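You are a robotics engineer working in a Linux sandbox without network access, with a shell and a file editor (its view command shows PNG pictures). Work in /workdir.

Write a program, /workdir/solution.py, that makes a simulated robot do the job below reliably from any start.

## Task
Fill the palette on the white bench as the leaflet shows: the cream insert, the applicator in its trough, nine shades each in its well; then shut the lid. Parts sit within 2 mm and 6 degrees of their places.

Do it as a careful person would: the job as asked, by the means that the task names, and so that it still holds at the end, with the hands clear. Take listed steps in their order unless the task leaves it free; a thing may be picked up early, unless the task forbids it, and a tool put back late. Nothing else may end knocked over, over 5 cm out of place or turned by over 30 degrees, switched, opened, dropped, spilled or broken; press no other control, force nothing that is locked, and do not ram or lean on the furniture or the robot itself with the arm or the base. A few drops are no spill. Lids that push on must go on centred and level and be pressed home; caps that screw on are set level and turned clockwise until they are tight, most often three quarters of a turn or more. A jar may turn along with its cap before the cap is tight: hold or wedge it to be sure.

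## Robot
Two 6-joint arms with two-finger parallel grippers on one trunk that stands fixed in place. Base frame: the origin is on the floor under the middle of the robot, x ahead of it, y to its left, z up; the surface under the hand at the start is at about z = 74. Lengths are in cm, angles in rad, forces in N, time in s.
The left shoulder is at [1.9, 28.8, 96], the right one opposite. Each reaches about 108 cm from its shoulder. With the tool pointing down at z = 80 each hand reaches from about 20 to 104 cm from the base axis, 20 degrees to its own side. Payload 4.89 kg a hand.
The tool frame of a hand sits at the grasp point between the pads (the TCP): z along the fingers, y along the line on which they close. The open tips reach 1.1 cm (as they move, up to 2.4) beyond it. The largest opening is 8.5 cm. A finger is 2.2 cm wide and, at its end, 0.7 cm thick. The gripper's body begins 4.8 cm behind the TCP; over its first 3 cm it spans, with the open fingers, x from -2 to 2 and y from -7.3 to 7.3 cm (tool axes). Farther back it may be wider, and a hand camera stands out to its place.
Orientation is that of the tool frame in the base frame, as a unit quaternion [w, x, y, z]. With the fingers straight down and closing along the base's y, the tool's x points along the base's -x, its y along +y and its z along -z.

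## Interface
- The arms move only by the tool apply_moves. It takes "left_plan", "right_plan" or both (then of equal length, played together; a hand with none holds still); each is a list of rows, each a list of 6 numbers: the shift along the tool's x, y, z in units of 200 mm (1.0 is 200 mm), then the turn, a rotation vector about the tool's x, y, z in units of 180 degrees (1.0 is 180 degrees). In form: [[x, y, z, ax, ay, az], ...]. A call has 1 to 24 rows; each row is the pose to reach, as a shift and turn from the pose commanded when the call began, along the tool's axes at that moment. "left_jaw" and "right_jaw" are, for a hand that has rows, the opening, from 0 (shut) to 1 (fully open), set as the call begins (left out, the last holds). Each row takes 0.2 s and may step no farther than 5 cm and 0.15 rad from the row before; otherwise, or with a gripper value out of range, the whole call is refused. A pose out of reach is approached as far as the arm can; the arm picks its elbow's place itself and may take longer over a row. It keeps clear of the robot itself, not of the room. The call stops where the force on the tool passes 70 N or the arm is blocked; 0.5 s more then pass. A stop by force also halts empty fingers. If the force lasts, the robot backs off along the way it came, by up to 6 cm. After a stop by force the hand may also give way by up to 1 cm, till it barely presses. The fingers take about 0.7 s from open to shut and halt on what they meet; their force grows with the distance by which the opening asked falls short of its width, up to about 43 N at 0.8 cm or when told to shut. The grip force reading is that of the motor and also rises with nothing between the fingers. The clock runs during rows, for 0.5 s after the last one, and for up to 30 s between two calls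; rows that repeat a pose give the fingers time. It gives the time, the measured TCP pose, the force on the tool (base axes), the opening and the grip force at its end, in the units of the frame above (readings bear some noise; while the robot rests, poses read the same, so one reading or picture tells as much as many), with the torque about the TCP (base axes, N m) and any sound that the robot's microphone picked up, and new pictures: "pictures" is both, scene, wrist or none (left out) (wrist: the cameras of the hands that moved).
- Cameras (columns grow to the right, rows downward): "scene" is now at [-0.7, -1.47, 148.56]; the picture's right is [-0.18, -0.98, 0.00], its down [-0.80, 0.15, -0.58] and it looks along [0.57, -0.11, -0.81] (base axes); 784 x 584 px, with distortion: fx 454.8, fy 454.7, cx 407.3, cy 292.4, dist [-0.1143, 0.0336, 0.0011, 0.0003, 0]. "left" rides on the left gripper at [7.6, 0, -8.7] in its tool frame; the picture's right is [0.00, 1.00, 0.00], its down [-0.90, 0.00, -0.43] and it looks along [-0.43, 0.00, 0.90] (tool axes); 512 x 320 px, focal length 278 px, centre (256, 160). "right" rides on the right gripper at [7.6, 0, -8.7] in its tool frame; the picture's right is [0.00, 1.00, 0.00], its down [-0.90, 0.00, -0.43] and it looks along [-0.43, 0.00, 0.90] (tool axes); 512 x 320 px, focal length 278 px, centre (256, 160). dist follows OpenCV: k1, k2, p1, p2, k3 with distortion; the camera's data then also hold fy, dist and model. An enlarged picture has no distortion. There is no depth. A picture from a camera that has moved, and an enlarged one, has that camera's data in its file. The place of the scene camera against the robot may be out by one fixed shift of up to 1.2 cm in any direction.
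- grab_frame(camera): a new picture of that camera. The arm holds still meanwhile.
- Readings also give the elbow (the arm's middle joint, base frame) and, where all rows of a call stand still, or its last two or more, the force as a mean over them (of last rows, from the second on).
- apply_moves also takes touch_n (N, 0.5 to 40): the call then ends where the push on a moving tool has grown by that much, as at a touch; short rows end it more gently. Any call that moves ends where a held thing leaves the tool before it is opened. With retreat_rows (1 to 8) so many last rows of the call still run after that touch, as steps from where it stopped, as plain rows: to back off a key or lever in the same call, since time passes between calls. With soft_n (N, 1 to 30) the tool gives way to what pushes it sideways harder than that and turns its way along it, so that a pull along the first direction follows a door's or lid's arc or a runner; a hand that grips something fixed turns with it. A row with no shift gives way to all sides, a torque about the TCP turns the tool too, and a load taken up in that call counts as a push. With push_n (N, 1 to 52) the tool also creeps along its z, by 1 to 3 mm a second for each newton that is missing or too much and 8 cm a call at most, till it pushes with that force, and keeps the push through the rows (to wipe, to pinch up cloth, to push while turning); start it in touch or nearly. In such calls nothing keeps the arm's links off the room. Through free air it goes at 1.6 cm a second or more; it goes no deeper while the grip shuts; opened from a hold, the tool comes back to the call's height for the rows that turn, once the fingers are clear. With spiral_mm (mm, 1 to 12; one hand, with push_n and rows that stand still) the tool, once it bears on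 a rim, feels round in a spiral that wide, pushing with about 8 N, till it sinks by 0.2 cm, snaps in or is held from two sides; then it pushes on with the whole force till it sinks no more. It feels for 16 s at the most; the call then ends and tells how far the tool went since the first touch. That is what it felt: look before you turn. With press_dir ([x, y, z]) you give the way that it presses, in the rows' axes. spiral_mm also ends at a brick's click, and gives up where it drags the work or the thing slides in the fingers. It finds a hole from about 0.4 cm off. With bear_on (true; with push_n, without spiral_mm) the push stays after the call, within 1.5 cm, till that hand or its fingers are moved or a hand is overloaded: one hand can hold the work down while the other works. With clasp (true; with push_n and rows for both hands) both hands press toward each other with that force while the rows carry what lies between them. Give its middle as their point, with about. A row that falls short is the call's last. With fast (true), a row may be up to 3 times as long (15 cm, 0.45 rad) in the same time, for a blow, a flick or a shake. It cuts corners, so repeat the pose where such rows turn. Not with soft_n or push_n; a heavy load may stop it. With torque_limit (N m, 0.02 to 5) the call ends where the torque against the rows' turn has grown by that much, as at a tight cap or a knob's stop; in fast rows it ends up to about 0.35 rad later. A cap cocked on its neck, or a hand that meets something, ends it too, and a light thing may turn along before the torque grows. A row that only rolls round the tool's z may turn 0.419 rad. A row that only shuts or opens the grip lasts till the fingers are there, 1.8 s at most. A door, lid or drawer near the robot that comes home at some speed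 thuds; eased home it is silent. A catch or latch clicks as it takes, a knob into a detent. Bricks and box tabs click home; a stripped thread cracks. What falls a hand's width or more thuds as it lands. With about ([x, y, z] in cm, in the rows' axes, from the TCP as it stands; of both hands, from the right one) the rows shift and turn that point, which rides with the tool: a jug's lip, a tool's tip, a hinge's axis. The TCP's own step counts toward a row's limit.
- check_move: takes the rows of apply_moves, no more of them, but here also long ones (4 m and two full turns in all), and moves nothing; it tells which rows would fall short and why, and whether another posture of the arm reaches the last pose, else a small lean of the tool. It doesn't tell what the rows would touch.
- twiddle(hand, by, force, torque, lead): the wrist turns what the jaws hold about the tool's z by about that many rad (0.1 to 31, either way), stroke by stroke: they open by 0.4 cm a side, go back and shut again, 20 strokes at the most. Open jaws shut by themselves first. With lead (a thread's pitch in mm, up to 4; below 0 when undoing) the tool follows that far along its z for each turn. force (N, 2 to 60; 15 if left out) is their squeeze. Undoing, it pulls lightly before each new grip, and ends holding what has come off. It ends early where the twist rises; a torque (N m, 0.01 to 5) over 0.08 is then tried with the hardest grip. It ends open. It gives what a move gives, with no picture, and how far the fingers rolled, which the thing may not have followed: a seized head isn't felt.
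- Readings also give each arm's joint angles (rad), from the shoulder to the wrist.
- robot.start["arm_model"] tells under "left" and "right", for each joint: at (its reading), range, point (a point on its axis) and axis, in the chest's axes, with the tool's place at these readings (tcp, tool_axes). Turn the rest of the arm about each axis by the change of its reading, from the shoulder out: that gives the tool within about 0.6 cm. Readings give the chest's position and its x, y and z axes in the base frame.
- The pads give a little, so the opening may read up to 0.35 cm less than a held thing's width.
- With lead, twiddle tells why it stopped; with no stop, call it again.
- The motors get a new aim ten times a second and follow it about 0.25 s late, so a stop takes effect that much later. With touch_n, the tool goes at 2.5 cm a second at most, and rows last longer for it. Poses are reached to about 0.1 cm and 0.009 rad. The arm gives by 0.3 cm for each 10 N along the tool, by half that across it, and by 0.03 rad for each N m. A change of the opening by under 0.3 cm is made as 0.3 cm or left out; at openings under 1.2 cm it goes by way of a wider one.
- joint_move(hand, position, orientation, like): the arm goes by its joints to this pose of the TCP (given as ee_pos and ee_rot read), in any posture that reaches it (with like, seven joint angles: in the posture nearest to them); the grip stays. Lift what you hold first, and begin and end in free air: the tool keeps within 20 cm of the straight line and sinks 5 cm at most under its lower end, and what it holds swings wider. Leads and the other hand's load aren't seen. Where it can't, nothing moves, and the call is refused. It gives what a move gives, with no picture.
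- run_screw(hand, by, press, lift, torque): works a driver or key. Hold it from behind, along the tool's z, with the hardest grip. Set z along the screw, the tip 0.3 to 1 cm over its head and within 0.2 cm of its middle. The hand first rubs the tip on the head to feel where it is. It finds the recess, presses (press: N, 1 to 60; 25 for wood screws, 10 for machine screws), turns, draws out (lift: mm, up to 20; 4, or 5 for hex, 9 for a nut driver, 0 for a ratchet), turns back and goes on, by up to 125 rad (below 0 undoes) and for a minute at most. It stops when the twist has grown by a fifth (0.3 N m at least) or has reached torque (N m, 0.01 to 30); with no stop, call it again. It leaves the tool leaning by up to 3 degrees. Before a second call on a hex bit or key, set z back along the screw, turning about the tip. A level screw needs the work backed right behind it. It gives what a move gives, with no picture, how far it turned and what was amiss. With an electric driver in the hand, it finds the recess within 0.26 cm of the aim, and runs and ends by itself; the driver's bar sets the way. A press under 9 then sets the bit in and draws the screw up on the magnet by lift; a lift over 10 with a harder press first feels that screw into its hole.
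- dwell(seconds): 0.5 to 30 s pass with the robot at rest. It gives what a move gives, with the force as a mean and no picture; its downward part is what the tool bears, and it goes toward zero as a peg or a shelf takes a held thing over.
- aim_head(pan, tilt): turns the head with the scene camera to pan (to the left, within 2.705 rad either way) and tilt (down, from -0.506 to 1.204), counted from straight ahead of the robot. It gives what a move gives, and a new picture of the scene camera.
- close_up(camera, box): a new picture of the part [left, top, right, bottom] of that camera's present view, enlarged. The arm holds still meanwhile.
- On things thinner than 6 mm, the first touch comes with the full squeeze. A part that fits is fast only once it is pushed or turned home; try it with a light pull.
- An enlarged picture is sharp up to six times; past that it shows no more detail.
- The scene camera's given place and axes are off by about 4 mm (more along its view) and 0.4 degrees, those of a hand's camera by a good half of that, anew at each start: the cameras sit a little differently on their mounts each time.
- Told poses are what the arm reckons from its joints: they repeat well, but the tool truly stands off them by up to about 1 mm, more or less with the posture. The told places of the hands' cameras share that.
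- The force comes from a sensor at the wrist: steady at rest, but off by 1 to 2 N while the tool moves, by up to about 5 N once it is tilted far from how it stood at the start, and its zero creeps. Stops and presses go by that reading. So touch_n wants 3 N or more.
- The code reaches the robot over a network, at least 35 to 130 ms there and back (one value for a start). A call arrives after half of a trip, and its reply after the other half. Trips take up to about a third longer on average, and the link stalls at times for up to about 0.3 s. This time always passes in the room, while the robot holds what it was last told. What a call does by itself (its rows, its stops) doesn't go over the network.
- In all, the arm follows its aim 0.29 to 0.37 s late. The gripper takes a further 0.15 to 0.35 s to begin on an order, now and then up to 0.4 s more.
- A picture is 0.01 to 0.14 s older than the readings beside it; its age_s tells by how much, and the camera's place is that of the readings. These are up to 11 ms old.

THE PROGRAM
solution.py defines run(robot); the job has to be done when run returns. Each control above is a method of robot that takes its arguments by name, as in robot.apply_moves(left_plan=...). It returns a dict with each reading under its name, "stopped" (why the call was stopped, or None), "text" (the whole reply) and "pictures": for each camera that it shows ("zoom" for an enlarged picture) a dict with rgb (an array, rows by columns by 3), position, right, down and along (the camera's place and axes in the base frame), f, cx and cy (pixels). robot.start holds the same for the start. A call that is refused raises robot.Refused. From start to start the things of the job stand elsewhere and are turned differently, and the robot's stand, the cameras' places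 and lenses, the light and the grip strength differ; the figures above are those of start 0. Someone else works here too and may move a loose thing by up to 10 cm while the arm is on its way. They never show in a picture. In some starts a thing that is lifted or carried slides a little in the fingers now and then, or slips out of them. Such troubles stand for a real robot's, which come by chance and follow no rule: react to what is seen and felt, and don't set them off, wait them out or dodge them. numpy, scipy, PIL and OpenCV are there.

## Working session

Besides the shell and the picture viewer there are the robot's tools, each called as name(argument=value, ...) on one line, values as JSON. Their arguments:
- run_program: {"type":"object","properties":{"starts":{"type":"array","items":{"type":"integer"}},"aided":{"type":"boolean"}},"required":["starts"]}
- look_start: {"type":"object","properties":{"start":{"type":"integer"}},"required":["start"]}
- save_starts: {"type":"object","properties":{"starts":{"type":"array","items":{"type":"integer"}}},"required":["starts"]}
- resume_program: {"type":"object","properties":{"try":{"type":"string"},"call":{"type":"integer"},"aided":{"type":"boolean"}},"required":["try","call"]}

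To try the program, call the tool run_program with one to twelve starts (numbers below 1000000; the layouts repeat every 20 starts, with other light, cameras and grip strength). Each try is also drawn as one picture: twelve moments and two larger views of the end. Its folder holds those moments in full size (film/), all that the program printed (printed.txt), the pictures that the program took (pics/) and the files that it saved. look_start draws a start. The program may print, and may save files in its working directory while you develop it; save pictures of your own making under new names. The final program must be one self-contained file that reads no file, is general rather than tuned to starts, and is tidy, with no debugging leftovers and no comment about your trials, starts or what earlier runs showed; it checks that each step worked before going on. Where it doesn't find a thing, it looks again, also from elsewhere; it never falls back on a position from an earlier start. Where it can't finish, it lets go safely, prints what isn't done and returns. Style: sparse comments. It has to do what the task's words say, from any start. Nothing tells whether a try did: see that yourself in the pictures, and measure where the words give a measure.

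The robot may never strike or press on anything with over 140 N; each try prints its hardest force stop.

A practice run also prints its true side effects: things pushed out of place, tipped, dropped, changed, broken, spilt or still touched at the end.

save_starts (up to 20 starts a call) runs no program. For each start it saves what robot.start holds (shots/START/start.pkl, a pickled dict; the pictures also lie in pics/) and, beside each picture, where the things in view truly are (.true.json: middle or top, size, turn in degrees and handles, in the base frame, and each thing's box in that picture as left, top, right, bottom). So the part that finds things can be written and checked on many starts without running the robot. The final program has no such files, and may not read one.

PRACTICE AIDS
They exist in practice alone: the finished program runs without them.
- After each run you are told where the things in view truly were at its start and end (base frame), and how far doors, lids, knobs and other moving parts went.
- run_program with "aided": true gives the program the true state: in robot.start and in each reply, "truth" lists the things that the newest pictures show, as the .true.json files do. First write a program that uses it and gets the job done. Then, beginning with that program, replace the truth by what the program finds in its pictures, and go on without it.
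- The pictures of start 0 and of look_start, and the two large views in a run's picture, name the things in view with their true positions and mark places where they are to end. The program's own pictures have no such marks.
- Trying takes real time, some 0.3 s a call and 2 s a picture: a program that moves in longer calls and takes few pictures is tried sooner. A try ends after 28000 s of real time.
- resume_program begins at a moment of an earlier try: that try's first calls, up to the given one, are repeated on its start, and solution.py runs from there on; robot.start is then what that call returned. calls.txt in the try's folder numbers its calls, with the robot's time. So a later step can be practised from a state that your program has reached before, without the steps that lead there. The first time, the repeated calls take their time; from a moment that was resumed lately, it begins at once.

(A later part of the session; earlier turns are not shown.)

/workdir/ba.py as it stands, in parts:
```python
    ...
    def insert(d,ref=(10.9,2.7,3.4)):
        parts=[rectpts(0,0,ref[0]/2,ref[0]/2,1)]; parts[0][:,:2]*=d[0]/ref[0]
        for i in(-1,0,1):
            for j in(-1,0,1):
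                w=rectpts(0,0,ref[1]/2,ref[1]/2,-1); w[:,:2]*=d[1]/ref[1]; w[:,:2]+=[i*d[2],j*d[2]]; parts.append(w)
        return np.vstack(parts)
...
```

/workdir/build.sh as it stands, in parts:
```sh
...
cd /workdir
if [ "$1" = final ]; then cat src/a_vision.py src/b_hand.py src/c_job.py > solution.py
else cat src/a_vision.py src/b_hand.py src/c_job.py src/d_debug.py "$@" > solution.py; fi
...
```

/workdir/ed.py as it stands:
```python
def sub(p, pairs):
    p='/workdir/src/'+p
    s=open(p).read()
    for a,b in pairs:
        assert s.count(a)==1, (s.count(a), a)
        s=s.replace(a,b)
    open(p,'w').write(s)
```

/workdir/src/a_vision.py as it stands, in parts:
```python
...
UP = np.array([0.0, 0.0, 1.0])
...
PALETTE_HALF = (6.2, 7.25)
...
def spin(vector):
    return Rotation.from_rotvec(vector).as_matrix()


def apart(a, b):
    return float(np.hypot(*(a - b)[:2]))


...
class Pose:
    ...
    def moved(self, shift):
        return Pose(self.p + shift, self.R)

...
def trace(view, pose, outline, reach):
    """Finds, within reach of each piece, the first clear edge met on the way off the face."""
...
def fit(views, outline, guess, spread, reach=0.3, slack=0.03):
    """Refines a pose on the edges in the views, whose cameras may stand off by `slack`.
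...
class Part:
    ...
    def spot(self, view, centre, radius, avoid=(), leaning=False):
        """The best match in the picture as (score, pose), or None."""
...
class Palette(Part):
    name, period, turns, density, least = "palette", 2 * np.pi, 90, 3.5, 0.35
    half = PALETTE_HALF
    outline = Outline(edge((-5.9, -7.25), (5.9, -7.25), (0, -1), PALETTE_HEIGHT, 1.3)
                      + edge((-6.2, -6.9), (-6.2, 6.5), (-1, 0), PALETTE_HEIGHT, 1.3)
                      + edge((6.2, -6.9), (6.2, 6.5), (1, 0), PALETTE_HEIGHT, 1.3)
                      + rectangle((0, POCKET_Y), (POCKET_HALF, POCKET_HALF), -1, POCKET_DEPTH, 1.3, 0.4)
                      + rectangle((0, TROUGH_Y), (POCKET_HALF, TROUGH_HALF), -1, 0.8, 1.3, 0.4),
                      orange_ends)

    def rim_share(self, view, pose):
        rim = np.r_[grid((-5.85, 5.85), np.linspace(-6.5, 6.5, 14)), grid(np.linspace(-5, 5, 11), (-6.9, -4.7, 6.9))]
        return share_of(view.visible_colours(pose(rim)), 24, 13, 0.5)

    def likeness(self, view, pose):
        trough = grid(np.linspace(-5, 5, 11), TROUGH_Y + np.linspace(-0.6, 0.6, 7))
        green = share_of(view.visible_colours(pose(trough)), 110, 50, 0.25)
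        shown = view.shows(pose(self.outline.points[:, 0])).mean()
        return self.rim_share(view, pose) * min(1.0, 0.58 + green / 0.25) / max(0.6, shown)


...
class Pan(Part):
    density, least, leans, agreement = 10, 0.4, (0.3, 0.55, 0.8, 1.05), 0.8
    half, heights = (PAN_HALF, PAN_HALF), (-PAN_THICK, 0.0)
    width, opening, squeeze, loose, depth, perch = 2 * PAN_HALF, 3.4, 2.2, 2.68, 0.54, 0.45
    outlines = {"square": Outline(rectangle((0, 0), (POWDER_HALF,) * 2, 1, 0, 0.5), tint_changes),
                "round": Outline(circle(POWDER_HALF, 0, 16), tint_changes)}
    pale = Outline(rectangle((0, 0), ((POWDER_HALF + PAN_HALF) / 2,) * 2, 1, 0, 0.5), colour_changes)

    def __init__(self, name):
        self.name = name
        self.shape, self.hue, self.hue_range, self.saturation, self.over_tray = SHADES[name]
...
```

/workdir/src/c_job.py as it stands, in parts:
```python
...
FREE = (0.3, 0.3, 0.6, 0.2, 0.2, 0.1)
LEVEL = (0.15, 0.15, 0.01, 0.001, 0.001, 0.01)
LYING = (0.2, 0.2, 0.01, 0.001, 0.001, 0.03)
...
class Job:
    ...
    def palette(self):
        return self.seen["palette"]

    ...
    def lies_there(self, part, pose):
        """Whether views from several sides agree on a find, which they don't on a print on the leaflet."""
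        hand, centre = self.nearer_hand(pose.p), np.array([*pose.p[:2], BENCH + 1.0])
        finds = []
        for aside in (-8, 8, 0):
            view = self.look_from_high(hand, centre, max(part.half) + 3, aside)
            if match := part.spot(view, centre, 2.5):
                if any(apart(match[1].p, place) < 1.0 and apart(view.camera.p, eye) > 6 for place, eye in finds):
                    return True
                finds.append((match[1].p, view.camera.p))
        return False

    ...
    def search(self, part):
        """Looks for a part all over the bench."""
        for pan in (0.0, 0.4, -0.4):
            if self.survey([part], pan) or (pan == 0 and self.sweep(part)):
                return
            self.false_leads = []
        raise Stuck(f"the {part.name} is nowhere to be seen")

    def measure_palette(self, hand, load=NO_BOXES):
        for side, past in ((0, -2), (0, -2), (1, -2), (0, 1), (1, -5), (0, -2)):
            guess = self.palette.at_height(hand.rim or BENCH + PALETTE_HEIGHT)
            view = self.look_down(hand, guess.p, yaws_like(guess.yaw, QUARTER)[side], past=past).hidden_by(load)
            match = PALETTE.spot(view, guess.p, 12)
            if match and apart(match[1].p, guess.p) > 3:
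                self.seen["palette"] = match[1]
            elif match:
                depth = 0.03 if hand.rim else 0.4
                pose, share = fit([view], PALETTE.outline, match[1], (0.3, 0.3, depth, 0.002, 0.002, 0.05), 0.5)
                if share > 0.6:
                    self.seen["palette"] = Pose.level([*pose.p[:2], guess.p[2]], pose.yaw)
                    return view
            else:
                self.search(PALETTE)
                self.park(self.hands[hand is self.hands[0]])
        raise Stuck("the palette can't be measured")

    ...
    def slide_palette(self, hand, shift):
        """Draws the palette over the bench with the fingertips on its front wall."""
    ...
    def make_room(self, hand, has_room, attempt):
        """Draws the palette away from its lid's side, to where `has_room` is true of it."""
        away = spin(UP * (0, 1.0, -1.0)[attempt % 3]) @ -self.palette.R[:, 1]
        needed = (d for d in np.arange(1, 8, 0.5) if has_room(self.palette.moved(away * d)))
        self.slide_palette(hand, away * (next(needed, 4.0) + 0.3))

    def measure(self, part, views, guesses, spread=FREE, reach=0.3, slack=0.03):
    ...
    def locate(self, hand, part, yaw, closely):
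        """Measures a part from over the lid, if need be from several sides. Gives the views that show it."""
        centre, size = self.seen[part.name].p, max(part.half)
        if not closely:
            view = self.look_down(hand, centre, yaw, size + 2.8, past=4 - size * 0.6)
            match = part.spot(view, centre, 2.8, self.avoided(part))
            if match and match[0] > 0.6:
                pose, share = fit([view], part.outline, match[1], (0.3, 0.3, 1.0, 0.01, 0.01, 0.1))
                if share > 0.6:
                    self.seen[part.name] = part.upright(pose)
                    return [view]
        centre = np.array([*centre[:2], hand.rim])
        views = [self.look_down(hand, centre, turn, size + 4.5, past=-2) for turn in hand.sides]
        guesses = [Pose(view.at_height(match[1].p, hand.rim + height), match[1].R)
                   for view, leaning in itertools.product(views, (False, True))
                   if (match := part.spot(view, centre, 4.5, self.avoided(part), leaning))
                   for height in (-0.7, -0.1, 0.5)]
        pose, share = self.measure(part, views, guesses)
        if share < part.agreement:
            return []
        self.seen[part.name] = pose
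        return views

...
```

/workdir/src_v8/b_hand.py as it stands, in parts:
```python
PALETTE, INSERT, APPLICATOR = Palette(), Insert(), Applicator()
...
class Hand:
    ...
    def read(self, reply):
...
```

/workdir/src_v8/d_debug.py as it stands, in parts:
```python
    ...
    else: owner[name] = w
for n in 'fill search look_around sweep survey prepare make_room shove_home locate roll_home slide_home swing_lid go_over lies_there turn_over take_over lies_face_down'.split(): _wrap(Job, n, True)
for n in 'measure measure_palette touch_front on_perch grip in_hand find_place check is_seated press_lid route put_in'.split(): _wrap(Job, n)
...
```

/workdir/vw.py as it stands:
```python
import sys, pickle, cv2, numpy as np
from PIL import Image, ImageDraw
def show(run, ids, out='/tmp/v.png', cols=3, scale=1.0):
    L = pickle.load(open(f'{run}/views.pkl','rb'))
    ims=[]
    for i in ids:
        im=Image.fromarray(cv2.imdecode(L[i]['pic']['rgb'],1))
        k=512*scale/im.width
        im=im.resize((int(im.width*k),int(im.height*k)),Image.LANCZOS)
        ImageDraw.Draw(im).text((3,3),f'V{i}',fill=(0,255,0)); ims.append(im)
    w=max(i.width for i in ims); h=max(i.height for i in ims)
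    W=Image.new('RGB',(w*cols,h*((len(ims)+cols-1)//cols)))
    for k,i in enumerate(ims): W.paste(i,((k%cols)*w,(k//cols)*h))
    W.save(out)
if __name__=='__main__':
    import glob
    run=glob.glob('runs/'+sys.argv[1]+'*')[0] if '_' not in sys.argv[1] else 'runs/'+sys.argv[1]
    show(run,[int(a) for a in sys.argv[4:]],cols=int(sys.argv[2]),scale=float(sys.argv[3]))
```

```bash
cd /workdir; python3 - <<'EOF'
import glob,re,numpy as np,collections
by=collections.defaultdict(list)
for f in sorted(glob.glob('/workdir/runs/0[2345]*/trace.txt')):
    d=f.split('/')[-2]; prev=None; jumps=[]; drag=False; n=0
    for l in open(f):
        if 'make_room' in l and '>' in l.split('make_room')[0][-3:]: drag=True
        if m:=re.search(r'^\[(\d+)\].*< spot palette .*-> \((\S+) <(\S+) (\S+) \S+ y(\S+?)>',l):
            p=np.array([float(m[3]),float(m[4])]); n+=1
            if float(m[2])<0.6: continue
            if prev is not None and np.hypot(*(p-prev))>4.2 and not drag: jumps.append('%s@%s'%((p-prev).round(0),m[1]))
            prev=p
        if '< make_room' in l: drag=False
    if n>3: by[int(d.split('start')[1])].append(d[:3]+(':'+','.join(jumps) if jumps else ''))
for s,v in sorted(by.items()):
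    if any(':' in x for x in v): print(s,v)
EOF
python3 vw.py 058_start203 3 0.7 11 12 13 14 15 16
```

```text
(no output)
```

View /tmp/v.png

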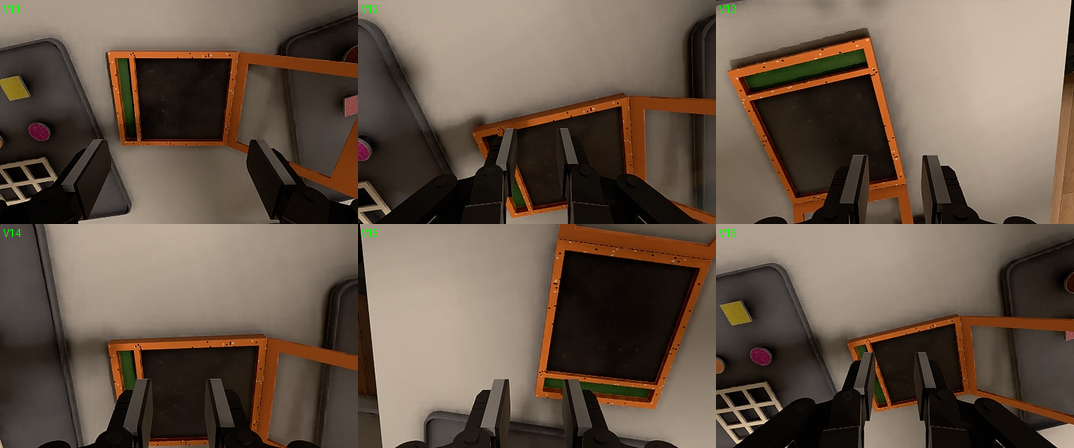

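```bash
cd /workdir; python3 - <<'EOF'
import glob,re,numpy as np,collections
by=collections.defaultdict(list)
for f in sorted(glob.glob('/workdir/runs/0[12345]*/trace.txt')):
    d=f.split('/')[-2]; prev=None; jumps=[]; drag=False; n=0; touched=''
    for l in open(f):
        if re.search(r'> make_room',l): drag=True
        if '< touch_front' in l: touched='untouched' if 'None' in l else 'touched'
        if m:=re.search(r'^\[(\d+)\].*< spot palette .*-> \((\S+) <(\S+) (\S+) \S+ y(\S+) ',l):
            p=np.array([float(m[3]),float(m[4])]); n+=1
            if float(m[2])<0.6: continue
            if prev is not None and np.hypot(*(p-prev))>4.2 and not drag: jumps.append('%s@%s %s'%((p-prev).round(0),m[1],touched))
            prev=p
        if '< make_room' in l: drag=False
    if n>3: by[int(d.split('start')[1])].append(d[:3]+(':'+','.join(jumps) if jumps else ''))
print(sum(map(len,by.values())),'tries')
for s,v in sorted(by.items()):
    if any(':' in x for x in v): print(s,*v)
EOF
sed -n 19,29p runs/058_start203/calls.txt | tr '\n' ';'; echo; sed -n 19,29p runs/057_start203/calls.txt | tr '\n' ';'
```

```text
157 tries
0 012 013 014 015 026 027:[4. 4.]@29 touched 031 032
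1 013:[9. 0.]@25 untouched
14 016:[7. 6.]@32 untouched 021 024 029:[8. 2.]@28 untouched
16 021:[ 6. -0.]@30 touched
104 033 036 038 039:[ 9. -1.]@24 untouched 042 043 044 047 052 055
107 033 047 052:[-8.  1.]@17 untouched
110 035:[ 4. -4.]@30 touched 036 038 047
111 035:[-6.  7.]@22 untouched 050 055
118 035 036 038 039 042:[-9. -4.]@35 touched 043:[4. 0.]@256 touched 044
134 056:[7. 1.]@24 untouched
203 058:[7. 1.]@36 touched
19 29.7 s apply_moves;20 33.5 s apply_moves;21 33.6 s grab_frame;22 39.0 s apply_moves;23 44.0 s apply_moves;24 47.2 s apply_moves;25 49.0 s apply_moves;26 53.0 s apply_moves;27 53.2 s grab_frame;28 54.4 s apply_moves;29 58.6 s apply_moves;
19 29.6 s apply_moves;20 33.5 s apply_moves;21 33.6 s grab_frame;22 39.0 s apply_moves;23 44.1 s apply_moves;24 47.2 s apply_moves;25 49.0 s apply_moves;26 53.0 s apply_moves;27 53.2 s grab_frame;28 54.4 s apply_moves;29 58.6 s apply_moves;
```

```bash
cd /workdir; cat > /tmp/e.py <<'EOF'
import sys; sys.path.insert(0,'/workdir')
from ed import sub
sub('a_vision.py',[
('''    half = PALETTE_HALF
''','''    half, agreement = PALETTE_HALF, 0.6
'''),
('(0.3, 0.55, 0.8, 1.05), 0.8\n','(0.3, 0.55, 0.8, 1.05), 0.82\n'),
])
sub('c_job.py',[
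('''LEVEL = (''','''ANY_HEIGHT = (0.3, 0.3, 1.0, 0.01, 0.01, 0.1)
LEVEL = ('''),
('match[1], (0.3, 0.3, 1.0, 0.01, 0.01, 0.1))','match[1], ANY_HEIGHT)'),
('''            if match := part.spot(view, centre, 2.5):
                if any(apart(match[1].p, place) < 1.0 and apart(view.camera.p, eye) > 6 for place, eye in finds):
                    return True
                finds.append((match[1].p, view.camera.p))
''','''            match = part.spot(view, centre, 2.5)
            if match and fit([view], part.outline, match[1], ANY_HEIGHT)[1] > part.agreement:
                gaps = [(apart(match[1].p, place), apart(view.camera.p, eye)) for place, eye in finds]
                if any(baseline > 6 and parallax < 0.3 + 0.025 * baseline for parallax, baseline in gaps):
                    return True
                finds.append((match[1].p, view.camera.p))
'''),
('''                if share > 0.6:
                    self.seen["palette"] = Pose.level''','''                if share > PALETTE.agreement:
                    self.seen["palette"] = Pose.level'''),
('''        """Draws the palette away from its lid's side, to where `has_room` is true of it."""
        away = spin(UP * (0, 1.0, -1.0)[attempt % 3]) @ -self.palette.R[:, 1]
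        needed = (d for d in np.arange(1, 8, 0.5) if has_room(self.palette.moved(away * d)))
        self.slide_palette(hand, away * (next(needed, 4.0) + 0.3))
''','''        """Draws the palette to where `has_room` is true of it: away from its lid's side, or past what stops it."""
        slant = (0, 1.5, 0.8)[attempt % 3]
        ways = [spin(UP * turn) @ -self.palette.R[:, 1] for turn in (slant, -slant)]
        shifts = (way * (distance + 0.3) for distance in np.arange(1, 7, 0.5) for way in ways
                  if has_room(self.palette.moved(way * distance)))
        self.slide_palette(hand, next(shifts, -4 * self.palette.R[:, 1]))
'''),
])
s=open('/workdir/src/d_debug.py').read()
s=s.replace("prepare make_room","prepare make_room slide_palette")
open('/workdir/src/d_debug.py','w').write(s)
EOF
python3 /tmp/e.py; ./build.sh; awk 'length>120{print FILENAME": "FNR}' src/[abc]*.py
```

```text
1701 solution.py
```

run_program(starts=[203,209,201,123,129,103,109,114], aided=true)

```text
start 203: the program ran to its end; ended at 1118 s after 617 calls; force stops 0; side effects: none; picture: runs/059_start203/film.png
truly, at the start (base frame, cm): papaya palette middle [50.3, -0.6, 74.6], turned -12.0 degrees; nine well insert middle [59.7, -25.4, 75.4], turned -91.0 degrees; square ivory matte pan middle [46.7, 33.6, 75.5], turned -81.0 degrees; round peach metallic pan middle [50.3, -25.3, 75.5], turned -91.0 degrees; square lemon shimmer pan middle [44.4, -18.4, 75.5], turned -91.0 degrees; square pink metallic pan middle [54.7, 21.1, 75.5], turned -81.0 degrees; round coral red matte pan middle [47.8, 26.9, 75.5], turned -81.0 degrees; square marigold satin pan middle [44.3, -32.0, 75.5], turned -91.0 degrees; square lilac matte pan middle [52.7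, 34.5, 75.5], turned -81.0 degrees; round berry glitter pan middle [50.4, -18.5, 75.5], turned -91.0 degrees; round cocoa satin pan middle [48.8, 20.2, 75.5], turned -81.0 degrees; sponge applicator middle [63.3, 29.3, 75.6], turned -171.0 degrees; square lagoon matte pan middle [50.3, -32.1, 75.5], turned -91.0 degrees; left eyeshadow tray middle [57.3, 28.3, 74.8], turned -81.0 degrees; square fern shimmer pan middle [53.7, 27.8, 75.5], turned -81.0 degrees; right eyeshadow tray middle [53.9, -25.3, 74.6], turned -91.0 degrees
truly, at the end (base frame, cm): papaya palette middle [50.0, -2.5, 74.6], turned -11.0 degrees; nine well insert middle [50.2, -1.4, 74.9], turned 168.0 degrees; square ivory matte pan middle [47.4, 2.6, 74.9], turned -11.0 degrees; round peach metallic pan middle [50.9, 2.0, 74.9], turned -102.0 degrees; square lemon shimmer pan middle [54.2, 1.3, 74.9], turned -102.0 degrees; square pink metallic pan middle [46.8, -0.7, 74.9], turned -11.0 degrees; round coral red matte pan middle [50.1, -1.3, 74.9], turned -92.0 degrees; square marigold satin pan middle [53.5, -2.0, 74.9], turned -101.0 degrees; square lilac matte pan middle [46.1, -4.0, 74.9], turned -101.0 degrees; round berry glitter pan middle [49.4, -4.7, 74.9], turned -101.0 degrees; round cocoa satin pan middle [52.7, -5.4, 74.9], turned -16.0 degrees; sponge applicator middle [48.8, -8.1, 74.7], turned -102.0 degrees; square lagoon matte pan middle [50.3, -32.1, 75.5], turned -91.0 degrees; square fern shimmer pan middle [53.7, 27.8, 75.5], turned -81.0 degrees; left eyeshadow tray middle [57.3, 28.4, 74.8], turned -81.0 degrees; right eyeshadow tray middle [53.9, -25.3, 74.6], turned -91.0 degrees
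truly, parts that move: papaya palette lid turns from 0 (shut) to 140 (open) degrees: 140 at the start, -0 to 140 on the way, -0 at the end

start 209: the program ran to its end; ended at 981 s after 538 calls; force stops 0; side effects: none; picture: runs/059_start209/film.png
truly, at the start (base frame, cm): papaya palette middle [52.7, -10.1, 74.6], turned -13.0 degrees; nine well insert middle [62.1, -35.3, 75.4], turned -92.0 degrees; square ivory matte pan middle [45.5, 22.1, 75.5], turned -88.0 degrees; round peach metallic pan middle [52.7, -35.0, 75.5], turned -92.0 degrees; square lemon shimmer pan middle [46.9, -28.1, 75.5], turned -92.0 degrees; square pink metallic pan middle [52.0, 8.8, 75.5], turned -88.0 degrees; round coral red matte pan middle [45.7, 15.3, 75.5], turned -88.0 degrees; square marigold satin pan middle [46.5, -41.7, 75.5], turned -92.0 degrees; square lilac matte pan middle [51.5, 22.4, 75.5], turned -88.0 degrees; round berry glitter pan middle [52.9, -28.2, 75.5], turned -92.0 degrees; round cocoa satin pan middle [46.0, 8.5, 75.5], turned -88.0 degrees; sponge applicator middle [61.4, 15.9, 75.6], turned -178.0 degrees; square lagoon matte pan middle [52.5, -41.8, 75.5], turned -92.0 degrees; round cobalt metallic pan middle [46.7, -34.9, 75.5], turned -92.0 degrees; papaya palette lid middle [55.5, 2.5, 79.7], turned to 140.0 degrees (shut 0.0, open 140.0); right eyeshadow tray middle [56.3, -35.1, 74.6], turned -92.0 degrees
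truly, at the end (base frame, cm): papaya palette middle [52.0, -13.4, 74.6], turned -10.0 degrees; nine well insert middle [52.2, -12.3, 74.9], turned 170.0 degrees; square ivory matte pan middle [49.5, -8.4, 74.9], turned -100.0 degrees; round peach metallic pan middle [52.8, -9.0, 74.9], turned -100.0 degrees; square lemon shimmer pan middle [56.1, -9.5, 74.9], turned -100.0 degrees; square pink metallic pan middle [48.9, -11.7, 74.9], turned -12.0 degrees; round coral red matte pan middle [52.2, -12.3, 74.9], turned -100.0 degrees; square marigold satin pan middle [55.6, -12.8, 74.9], turned -100.0 degrees; square lilac matte pan middle [48.3, -15.0, 74.9], turned -101.0 degrees; round berry glitter pan middle [51.6, -15.5, 74.9], turned -100.0 degrees; round cocoa satin pan middle [55.0, -16.2, 74.9], turned -82.0 degrees; sponge applicator middle [51.0, -19.0, 74.7], turned -100.0 degrees; square lagoon matte pan middle [52.5, -42.2, 75.5], turned -92.0 degrees; round cobalt metallic pan middle [46.7, -35.3, 75.5], turned -92.0 degrees; right eyeshadow tray middle [56.3, -35.6, 74.6], turned -92.0 degrees
truly, parts that move: papaya palette lid turns from 0 (shut) to 140 (open) degrees: 140 at the start, -0 to 140 on the way, -0 at the end

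start 201: the program ran to its end; ended at 1359 s after 752 calls; force stops 0; side effects: none; picture: runs/059_start201/film.png
truly, at the start (base frame, cm): papaya palette middle [42.5, -9.0, 74.6], turned -174.0 degrees; nine well insert middle [56.2, -34.3, 75.4], turned -86.0 degrees; square ivory matte pan middle [44.3, 30.7, 75.5], turned -95.0 degrees; round peach metallic pan middle [46.8, -35.0, 75.5], turned -86.0 degrees; square lemon shimmer pan middle [40.4, -28.6, 75.5], turned -86.0 degrees; square pink metallic pan middle [49.2, 16.7, 75.5], turned -95.0 degrees; round coral red matte pan middle [43.8, 24.0, 75.5], turned -95.0 degrees; square marigold satin pan middle [41.3, -42.1, 75.5], turned -86.0 degrees; square lilac matte pan middle [50.3, 30.3, 75.5], turned -95.0 degrees; round berry glitter pan middle [46.4, -28.2, 75.5], turned -86.0 degrees; round cocoa satin pan middle [43.2, 17.2, 75.5], turned -95.0 degrees; sponge applicator middle [59.4, 22.7, 75.6], turned 175.0 degrees; square lagoon matte pan middle [47.3, -41.7, 75.5], turned -86.0 degrees; papaya palette lid middle [43.8, -21.8, 79.7], turned to 140.0 degrees (shut 0.0, open 140.0); right eyeshadow tray middle [50.4, -34.7, 74.6], turned -86.0 degrees; round cobalt metallic pan middle [40.8, -35.4, 75.5], turned -86.0 degrees
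truly, at the end (base frame, cm): papaya palette middle [36.9, -6.9, 74.6], turned -162.0 degrees; nine well insert middle [37.2, -7.8, 74.9], turned 18.0 degrees; square ivory matte pan middle [41.4, -10.1, 74.9], turned -72.0 degrees; round peach metallic pan middle [38.2, -11.0, 74.9], turned -69.0 degrees; square lemon shimmer pan middle [35.0, -12.0, 74.9], turned -162.0 degrees; square pink metallic pan middle [40.4, -6.9, 74.9], turned -72.0 degrees; round coral red matte pan middle [37.2, -7.9, 74.9], turned -78.0 degrees; square marigold satin pan middle [33.9, -8.9, 74.9], turned -72.0 degrees; square lilac matte pan middle [39.4, -3.6, 74.9], turned -72.0 degrees; round berry glitter pan middle [36.2, -4.6, 74.9], turned -163.0 degrees; round cocoa satin pan middle [32.8, -5.6, 74.9], turned -77.0 degrees; sponge applicator middle [35.0, -1.4, 74.7], turned 107.0 degrees; square lagoon matte pan middle [47.3, -41.7, 75.5], turned -86.0 degrees; right eyeshadow tray middle [50.4, -34.7, 74.6], turned -86.0 degrees; round cobalt metallic pan middle [40.8, -35.4, 75.5], turned -86.0 degrees; square fern shimmer pan middle [49.8, 23.5, 75.5], turned -95.0 degrees
truly, parts that move: papaya palette lid turns from 0 (shut) to 140 (open) degrees: 140 at the start, -0 to 140 on the way, -0 at the end

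start 123: the program ran to its end; ended at 1008 s after 597 calls; force stops 0; side effects: none; picture: runs/059_start123/film.png
truly, at the start (base frame, cm): papaya palette middle [50.3, -0.7, 74.6], turned -12.0 degrees; nine well insert middle [59.7, -25.4, 75.4], turned -91.0 degrees; square ivory matte pan middle [46.8, 33.6, 75.5], turned -81.0 degrees; round peach metallic pan middle [50.3, -25.3, 75.5], turned -91.0 degrees; square lemon shimmer pan middle [44.4, -18.4, 75.5], turned -91.0 degrees; square pink metallic pan middle [54.7, 21.1, 75.5], turned -81.0 degrees; round coral red matte pan middle [47.8, 26.9, 75.5], turned -81.0 degrees; square marigold satin pan middle [44.3, -32.0, 75.5], turned -91.0 degrees; square lilac matte pan middle [52.7, 34.5, 75.5], turned -81.0 degrees; round berry glitter pan middle [50.4, -18.5, 75.5], turned -91.0 degrees; round cocoa satin pan middle [48.8, 20.2, 75.5], turned -81.0 degrees; sponge applicator middle [63.3, 29.2, 75.6], turned -171.0 degrees; papaya palette lid middle [52.9, 12.0, 79.7], turned to 140.0 degrees (shut 0.0, open 140.0); right eyeshadow tray middle [53.9, -25.3, 74.6], turned -91.0 degrees; square lagoon matte pan middle [50.3, -32.1, 75.5], turned -91.0 degrees; round cobalt metallic pan middle [44.3, -25.2, 75.5], turned -91.0 degrees
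truly, at the end (base frame, cm): papaya palette middle [50.0, -2.2, 74.6], turned -12.0 degrees; nine well insert middle [50.2, -1.1, 74.9], turned 168.0 degrees; square ivory matte pan middle [47.5, 2.9, 74.9], turned -12.0 degrees; round peach metallic pan middle [50.9, 2.1, 74.9], turned -102.0 degrees; square lemon shimmer pan middle [54.2, 1.5, 74.9], turned -101.0 degrees; square pink metallic pan middle [46.9, -0.4, 74.9], turned -11.0 degrees; round coral red matte pan middle [50.3, -1.1, 74.9], turned -93.0 degrees; square marigold satin pan middle [53.5, -1.8, 74.9], turned -101.0 degrees; square lilac matte pan middle [46.2, -3.8, 74.9], turned -101.0 degrees; round berry glitter pan middle [49.6, -4.5, 74.9], turned -102.0 degrees; round cocoa satin pan middle [52.9, -5.2, 74.9], turned -15.0 degrees; sponge applicator middle [48.8, -7.7, 74.7], turned -102.0 degrees; square lagoon matte pan middle [50.3, -32.1, 75.5], turned -91.0 degrees; square fern shimmer pan middle [53.7, 27.8, 75.5], turned -81.0 degrees; left eyeshadow tray middle [57.3, 28.3, 74.8], turned -81.0 degrees; right eyeshadow tray middle [53.9, -25.3, 74.6], turned -91.0 degrees
truly, parts that move: papaya palette lid turns from 0 (shut) to 140 (open) degrees: 140 at the start, -0 to 140 on the way, -0 at the end

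start 129: the program ran to its end; ended at 1005 s after 546 calls; force stops 0; side effects: none; picture: runs/059_start129/film.png
truly, at the start (base frame, cm): papaya palette middle [52.7, -10.2, 74.6], turned -13.0 degrees; nine well insert middle [62.1, -35.3, 75.4], turned -92.0 degrees; square ivory matte pan middle [45.5, 22.1, 75.5], turned -88.0 degrees; round peach metallic pan middle [52.7, -35.1, 75.5], turned -92.0 degrees; square lemon shimmer pan middle [46.9, -28.1, 75.5], turned -92.0 degrees; square pink metallic pan middle [52.0, 8.7, 75.5], turned -88.0 degrees; round coral red matte pan middle [45.7, 15.3, 75.5], turned -88.0 degrees; square marigold satin pan middle [46.5, -41.7, 75.5], turned -92.0 degrees; square lilac matte pan middle [51.5, 22.3, 75.5], turned -88.0 degrees; round berry glitter pan middle [52.9, -28.3, 75.5], turned -92.0 degrees; round cocoa satin pan middle [46.0, 8.5, 75.5], turned -88.0 degrees; sponge applicator middle [61.4, 15.9, 75.6], turned -178.0 degrees; papaya palette lid middle [55.5, 2.5, 79.7], turned to 140.0 degrees (shut 0.0, open 140.0); round cobalt metallic pan middle [46.7, -34.9, 75.5], turned -92.0 degrees; square lagoon matte pan middle [52.5, -41.9, 75.5], turned -92.0 degrees; square fern shimmer pan middle [51.7, 15.5, 75.5], turned -88.0 degrees
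truly, at the end (base frame, cm): papaya palette middle [52.6, -13.6, 74.6], turned -7.0 degrees; nine well insert middle [52.8, -12.6, 74.9], turned 173.0 degrees; square ivory matte pan middle [49.9, -8.8, 74.9], turned -97.0 degrees; round peach metallic pan middle [53.3, -9.2, 74.9], turned -97.0 degrees; square lemon shimmer pan middle [56.6, -9.6, 74.9], turned -97.0 degrees; square pink metallic pan middle [49.5, -12.1, 74.9], turned -8.0 degrees; round coral red matte pan middle [52.8, -12.5, 74.9], turned -97.0 degrees; square marigold satin pan middle [56.2, -12.9, 74.9], turned -97.0 degrees; square lilac matte pan middle [49.0, -15.5, 74.9], turned -97.0 degrees; round berry glitter pan middle [52.4, -15.9, 74.9], turned -98.0 degrees; round cocoa satin pan middle [55.7, -16.4, 74.9], turned -79.0 degrees; sponge applicator middle [52.0, -19.2, 74.7], turned -97.0 degrees; square lagoon matte pan middle [52.5, -42.2, 75.5], turned -92.0 degrees; round cobalt metallic pan middle [46.7, -35.2, 75.5], turned -92.0 degrees; right eyeshadow tray middle [56.3, -35.5, 74.6], turned -92.0 degrees
truly, parts that move: papaya palette lid turns from 0 (shut) to 140 (open) degrees: 140 at the start, -0 to 140 on the way, -0 at the end

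start 103: the program ran to its end; ended at 1115 s after 617 calls; force stops 0; side effects: none; picture: runs/059_start103/film.png
truly, at the start (base frame, cm): papaya palette middle [50.3, -0.7, 74.6], turned -12.0 degrees; nine well insert middle [59.7, -25.4, 75.4], turned -91.0 degrees; square ivory matte pan middle [46.8, 33.6, 75.5], turned -81.0 degrees; round peach metallic pan middle [50.3, -25.3, 75.5], turned -91.0 degrees; square lemon shimmer pan middle [44.4, -18.4, 75.5], turned -91.0 degrees; square pink metallic pan middle [54.7, 21.1, 75.5], turned -81.0 degrees; round coral red matte pan middle [47.8, 26.9, 75.5], turned -81.0 degrees; square marigold satin pan middle [44.3, -32.0, 75.5], turned -91.0 degrees; square lilac matte pan middle [52.7, 34.5, 75.5], turned -81.0 degrees; round berry glitter pan middle [50.4, -18.5, 75.5], turned -91.0 degrees; round cocoa satin pan middle [48.8, 20.2, 75.5], turned -81.0 degrees; sponge applicator middle [63.3, 29.2, 75.6], turned -171.0 degrees; right eyeshadow tray middle [53.9, -25.3, 74.6], turned -91.0 degrees; square lagoon matte pan middle [50.3, -32.1, 75.5], turned -91.0 degrees; round cobalt metallic pan middle [44.3, -25.2, 75.5], turned -91.0 degrees; papaya palette lid middle [52.9, 12.0, 79.7], turned to 140.0 degrees (shut 0.0, open 140.0)
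truly, at the end (base frame, cm): papaya palette middle [49.9, -2.4, 74.6], turned -12.0 degrees; nine well insert middle [50.2, -1.4, 74.9], turned 168.0 degrees; square ivory matte pan middle [47.6, 2.6, 74.9], turned -102.0 degrees; round peach metallic pan middle [50.8, 1.9, 74.9], turned -102.0 degrees; square lemon shimmer pan middle [54.2, 1.2, 74.9], turned -102.0 degrees; square pink metallic pan middle [46.9, -0.7, 74.9], turned -12.0 degrees; round coral red matte pan middle [50.1, -1.4, 74.9], turned -103.0 degrees; square marigold satin pan middle [53.4, -2.0, 74.9], turned -102.0 degrees; square lilac matte pan middle [46.2, -4.0, 74.9], turned -12.0 degrees; round berry glitter pan middle [49.4, -4.7, 74.9], turned -102.0 degrees; round cocoa satin pan middle [52.8, -5.5, 74.9], turned -18.0 degrees; sponge applicator middle [48.7, -8.1, 74.7], turned 80.0 degrees; square lagoon matte pan middle [50.3, -32.1, 75.5], turned -91.0 degrees; square fern shimmer pan middle [53.8, 27.8, 75.5], turned -81.0 degrees; left eyeshadow tray middle [57.4, 28.3, 74.8], turned -81.0 degrees; right eyeshadow tray middle [53.9, -25.3, 74.6], turned -91.0 degrees
truly, parts that move: papaya palette lid turns from 0 (shut) to 140 (open) degrees: 140 at the start, -0 to 140 on the way, -0 at the end

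start 109: the program ran to its end; ended at 1154 s after 612 calls; force stops 0; side effects: none; picture: runs/059_start109/film.png
truly, at the start (base frame, cm): papaya palette middle [52.7, -10.1, 74.6], turned -13.0 degrees; nine well insert middle [62.1, -35.3, 75.4], turned -92.0 degrees; square ivory matte pan middle [45.5, 22.1, 75.5], turned -88.0 degrees; round peach metallic pan middle [52.7, -35.0, 75.5], turned -92.0 degrees; square lemon shimmer pan middle [46.9, -28.1, 75.5], turned -92.0 degrees; square pink metallic pan middle [52.0, 8.8, 75.5], turned -88.0 degrees; round coral red matte pan middle [45.7, 15.3, 75.5], turned -88.0 degrees; square marigold satin pan middle [46.5, -41.7, 75.5], turned -92.0 degrees; square lilac matte pan middle [51.5, 22.4, 75.5], turned -88.0 degrees; round berry glitter pan middle [52.9, -28.2, 75.5], turned -92.0 degrees; round cocoa satin pan middle [46.0, 8.5, 75.5], turned -88.0 degrees; sponge applicator middle [61.4, 15.9, 75.6], turned -178.0 degrees; papaya palette lid middle [55.5, 2.5, 79.7], turned to 140.0 degrees (shut 0.0, open 140.0); square fern shimmer pan middle [51.7, 15.6, 75.5], turned -88.0 degrees; left eyeshadow tray middle [55.3, 15.7, 74.8], turned -88.0 degrees; square lagoon matte pan middle [52.5, -41.8, 75.5], turned -92.0 degrees
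truly, at the end (base frame, cm): papaya palette middle [53.9, -13.7, 74.6], turned -10.0 degrees; nine well insert middle [54.1, -12.7, 74.9], turned 170.0 degrees; square ivory matte pan middle [51.4, -8.7, 74.9], turned -100.0 degrees; round peach metallic pan middle [54.6, -9.4, 74.9], turned -100.0 degrees; square lemon shimmer pan middle [58.0, -9.9, 74.9], turned -100.0 degrees; square pink metallic pan middle [50.7, -12.2, 74.9], turned -10.0 degrees; round coral red matte pan middle [54.1, -12.6, 74.9], turned -99.0 degrees; square marigold satin pan middle [57.4, -13.3, 74.9], turned -100.0 degrees; square lilac matte pan middle [50.2, -15.5, 74.9], turned -99.0 degrees; round berry glitter pan middle [53.5, -16.0, 74.9], turned -100.0 degrees; round cocoa satin pan middle [56.9, -16.6, 74.9], turned -81.0 degrees; sponge applicator middle [52.9, -19.4, 74.7], turned -100.0 degrees; square lagoon matte pan middle [52.5, -42.5, 75.5], turned -92.0 degrees; round cobalt metallic pan middle [46.8, -35.5, 75.5], turned -92.0 degrees; right eyeshadow tray middle [56.3, -35.8, 74.6], turned -92.0 degrees
truly, parts that move: papaya palette lid turns from 0 (shut) to 140 (open) degrees: 140 at the start, -0 to 140 on the way, -0 at the end

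start 114: the program ran to its end; ended at 1298 s after 686 calls; force stops 0; side effects: none; picture: runs/059_start114/film.png
truly, at the start (base frame, cm): papaya palette middle [38.5, -11.6, 74.6], turned -160.0 degrees; nine well insert middle [51.6, -39.6, 75.4], turned -93.0 degrees; square ivory matte pan middle [39.0, 24.7, 75.5], turned -91.0 degrees; round peach metallic pan middle [42.2, -39.2, 75.5], turned -93.0 degrees; square lemon shimmer pan middle [36.5, -32.1, 75.5], turned -93.0 degrees; square pink metallic pan middle [44.8, 11.0, 75.5], turned -91.0 degrees; round coral red matte pan middle [38.9, 17.9, 75.5], turned -91.0 degrees; square marigold satin pan middle [35.9, -45.7, 75.5], turned -93.0 degrees; square lilac matte pan middle [45.0, 24.6, 75.5], turned -91.0 degrees; round berry glitter pan middle [42.5, -32.4, 75.5], turned -93.0 degrees; round cocoa satin pan middle [38.8, 11.1, 75.5], turned -91.0 degrees; sponge applicator middle [54.6, 17.6, 75.6], turned 179.0 degrees; leaflet middle [76.7, -17.0, 87.3], turned -83.0 degrees; papaya palette lid middle [42.9, -23.8, 79.7], turned to 140.0 degrees (shut 0.0, open 140.0); square lagoon matte pan middle [41.9, -46.0, 75.5], turned -93.0 degrees; square fern shimmer pan middle [44.9, 17.8, 75.5], turned -91.0 degrees
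truly, at the end (base frame, cm): papaya palette middle [38.4, -9.8, 74.6], turned -160.0 degrees; nine well insert middle [38.8, -10.8, 74.9], turned -160.0 degrees; square ivory matte pan middle [43.0, -12.8, 74.9], turned 20.0 degrees; round peach metallic pan middle [39.9, -14.0, 74.9], turned -69.0 degrees; square lemon shimmer pan middle [36.8, -15.2, 74.9], turned -160.0 degrees; square pink metallic pan middle [42.0, -9.6, 74.9], turned -70.0 degrees; round coral red matte pan middle [38.7, -10.8, 74.9], turned -71.0 degrees; square marigold satin pan middle [35.6, -12.0, 74.9], turned -71.0 degrees; square lilac matte pan middle [40.7, -6.5, 74.9], turned -70.0 degrees; round berry glitter pan middle [37.6, -7.5, 74.9], turned -162.0 degrees; round cocoa satin pan middle [34.4, -8.7, 74.9], turned -70.0 degrees; sponge applicator middle [36.5, -4.4, 74.7], turned -70.0 degrees; square lagoon matte pan middle [41.9, -46.0, 75.5], turned -93.0 degrees; right eyeshadow tray middle [45.8, -39.3, 74.6], turned -93.0 degrees; round cobalt metallic pan middle [36.2, -38.9, 75.5], turned -93.0 degrees
truly, parts that move: papaya palette lid turns from 0 (shut) to 140 (open) degrees: 140 at the start, -0 to 140 on the way, -0 at the end
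```

```bash
cd /workdir && python3 sm.py 059 && wc -l src/*.py && cat build.sh
```

```text
059_start103 llll inse:g+ appl:g-R+ OVER:++ ivor:g+ peac:g+ lemo:g+ pink:Dg+ OVER:++++++ cora:g+ mari:g+ lila:g[LOST@436]AG!gf+ OVER:++++++++-+ berr:g+ coco:g+ OVER:++++++++-+++ LID:{heard: click@603}+
      END inse 0.09 appl 0.08 ivor 0.12 peac 0.06 lemo 0.07 pink 0.11 cora 0.03 mari 0.09 lila 0.11 berr 0.01 coco 0.11 pal [49.9, -2.4] -12.0
059_start109  inse:g+ appl:g+ ivor:g+ peac:g+ lemo:g+ pink:DDDDADDDDg+ OVER:++++-++ cora:g+ mari:g+ lila:g+ berr:g+ coco:g+ OVER:++++++++-+++ LID:{heard: click@598}+
      END inse 0.04 appl 0.04 ivor 0.08 peac 0.11 lemo 0.02 pink 0.13 cora 0.07 mari 0.05 lila 0.09 berr 0.02 coco 0.06 pal [53.9, -13.7] -10.0
059_start114 loo inse:g[LOST@57]g+ OVER:+ appl:g+ ivor:g[LOST@193]+ peac:g+ lemo:DDg+ OVER:+?++++ pink:g-P-P+ OVER:+--R-R-R+++++ OVER:++++++ cora:g+ mari:g+ lila:g+ berr:Sg+ coco:g+ OVER:+?++++++-++++ LID:{heard: click@672}+
      END inse 0.04 appl 0.07 ivor 0.12 peac 0.03 lemo 0.09 pink 0.05 cora 0.06 mari 0.06 lila 0.12 berr 0.09 coco 0.05 pal [38.4, -9.8] -160.0
059_start123 ll inse:g-g+ OVER:+ appl:g+ ivor:g+ peac:g+ lemo:g+ pink:SllDg+ OVER:++++++ cora:g+ mari:g+ lila:g+ berr:g+ coco:g+ OVER:++++-+-+++-+++ LID:{heard: click@583}+
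      END inse 0.08 appl 0.12 ivor 0.11 peac 0.06 lemo 0.07 pink 0.07 cora 0.11 mari 0.09 lila 0.02 berr 0.09 coco 0.06 pal [50.0, -2.2] -12.0
059_start129  inse:g+ appl:g+ ivor:g+ peac:g+ lemo:g+ pink:DDDDADg+ OVER:++++-++ cora:g+ mari:g+ lila:g+ berr:g+ coco:g+ OVER:++++-++++-+++ LID:{heard: click@532}+
      END inse 0.08 appl 0.15 ivor 0.14 peac 0.16 lemo 0.08 pink 0.15 cora 0.09 mari 0.12 lila 0.06 berr 0.09 coco 0.05 pal [52.6, -13.6] -7.0
059_start201 ll inse:g[LOST@61]g+ OVER:+ appl:g-R+ OVER:++ ivor:g+ peac:g+ lemo:Dg+ OVER:++++-+ pink:g[LOST@350]Apg+ OVER:++++-+-+ cora:g+ mari:g[LOST@500]-P+ OVER:++++-+-++-+ lila:g+ berr:SWg+ coco:gf+ OVER:++++-+-++-+-+++ LID:{heard: click@738}+
      END inse 0.10 appl 0.13 ivor 0.11 peac 0.15 lemo 0.19 pink 0.08 cora 0.02 mari 0.10 lila 0.02 berr 0.07 coco 0.18 pal [36.9, -6.9] -162.0
059_start203 ll inse:g[LOST@47]-g+ OVER:+ appl:g+ ivor:g+ peac:g+ lemo:g+ pink:SlWDg+ OVER:++++-+-+ cora:g+ mari:g+ lila:g+ berr:g+ coco:g+ OVER:+++++-+++-+++ LID:{heard: click@603}+
      END inse 0.07 appl 0.06 ivor 0.17 peac 0.14 lemo 0.12 pink 0.12 cora 0.20 mari 0.15 lila 0.16 berr 0.17 coco 0.18 pal [50.0, -2.5] -11.0
059_start209  inse:g+ appl:g+ ivor:g+ peac:g+ lemo:g+ pink:DDDDg+ OVER:++++-+-+ cora:g+ mari:g+ lila:g+ berr:g+ coco:g+ OVER:++++-++++-+++ LID:{heard: click@524}+
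      END inse 0.07 appl 0.06 ivor 0.08 peac 0.03 lemo 0.11 pink 0.10 cora 0.07 mari 0.17 lila 0.14 berr 0.21 coco 0.12 pal [52.0, -13.4] -10.0
  601 src/a_vision.py
  177 src/b_hand.py
  825 src/c_job.py
   98 src/d_debug.py
 1701 total
#!/bin/bash
# ./build.sh [extra files...]   or  ./build.sh final
cd /workdir
if [ "$1" = final ]; then cat src/a_vision.py src/b_hand.py src/c_job.py > solution.py
else cat src/a_vision.py src/b_hand.py src/c_job.py src/d_debug.py "$@" > solution.py; fi
python3 -m py_compile solution.py && wc -l solution.py
```

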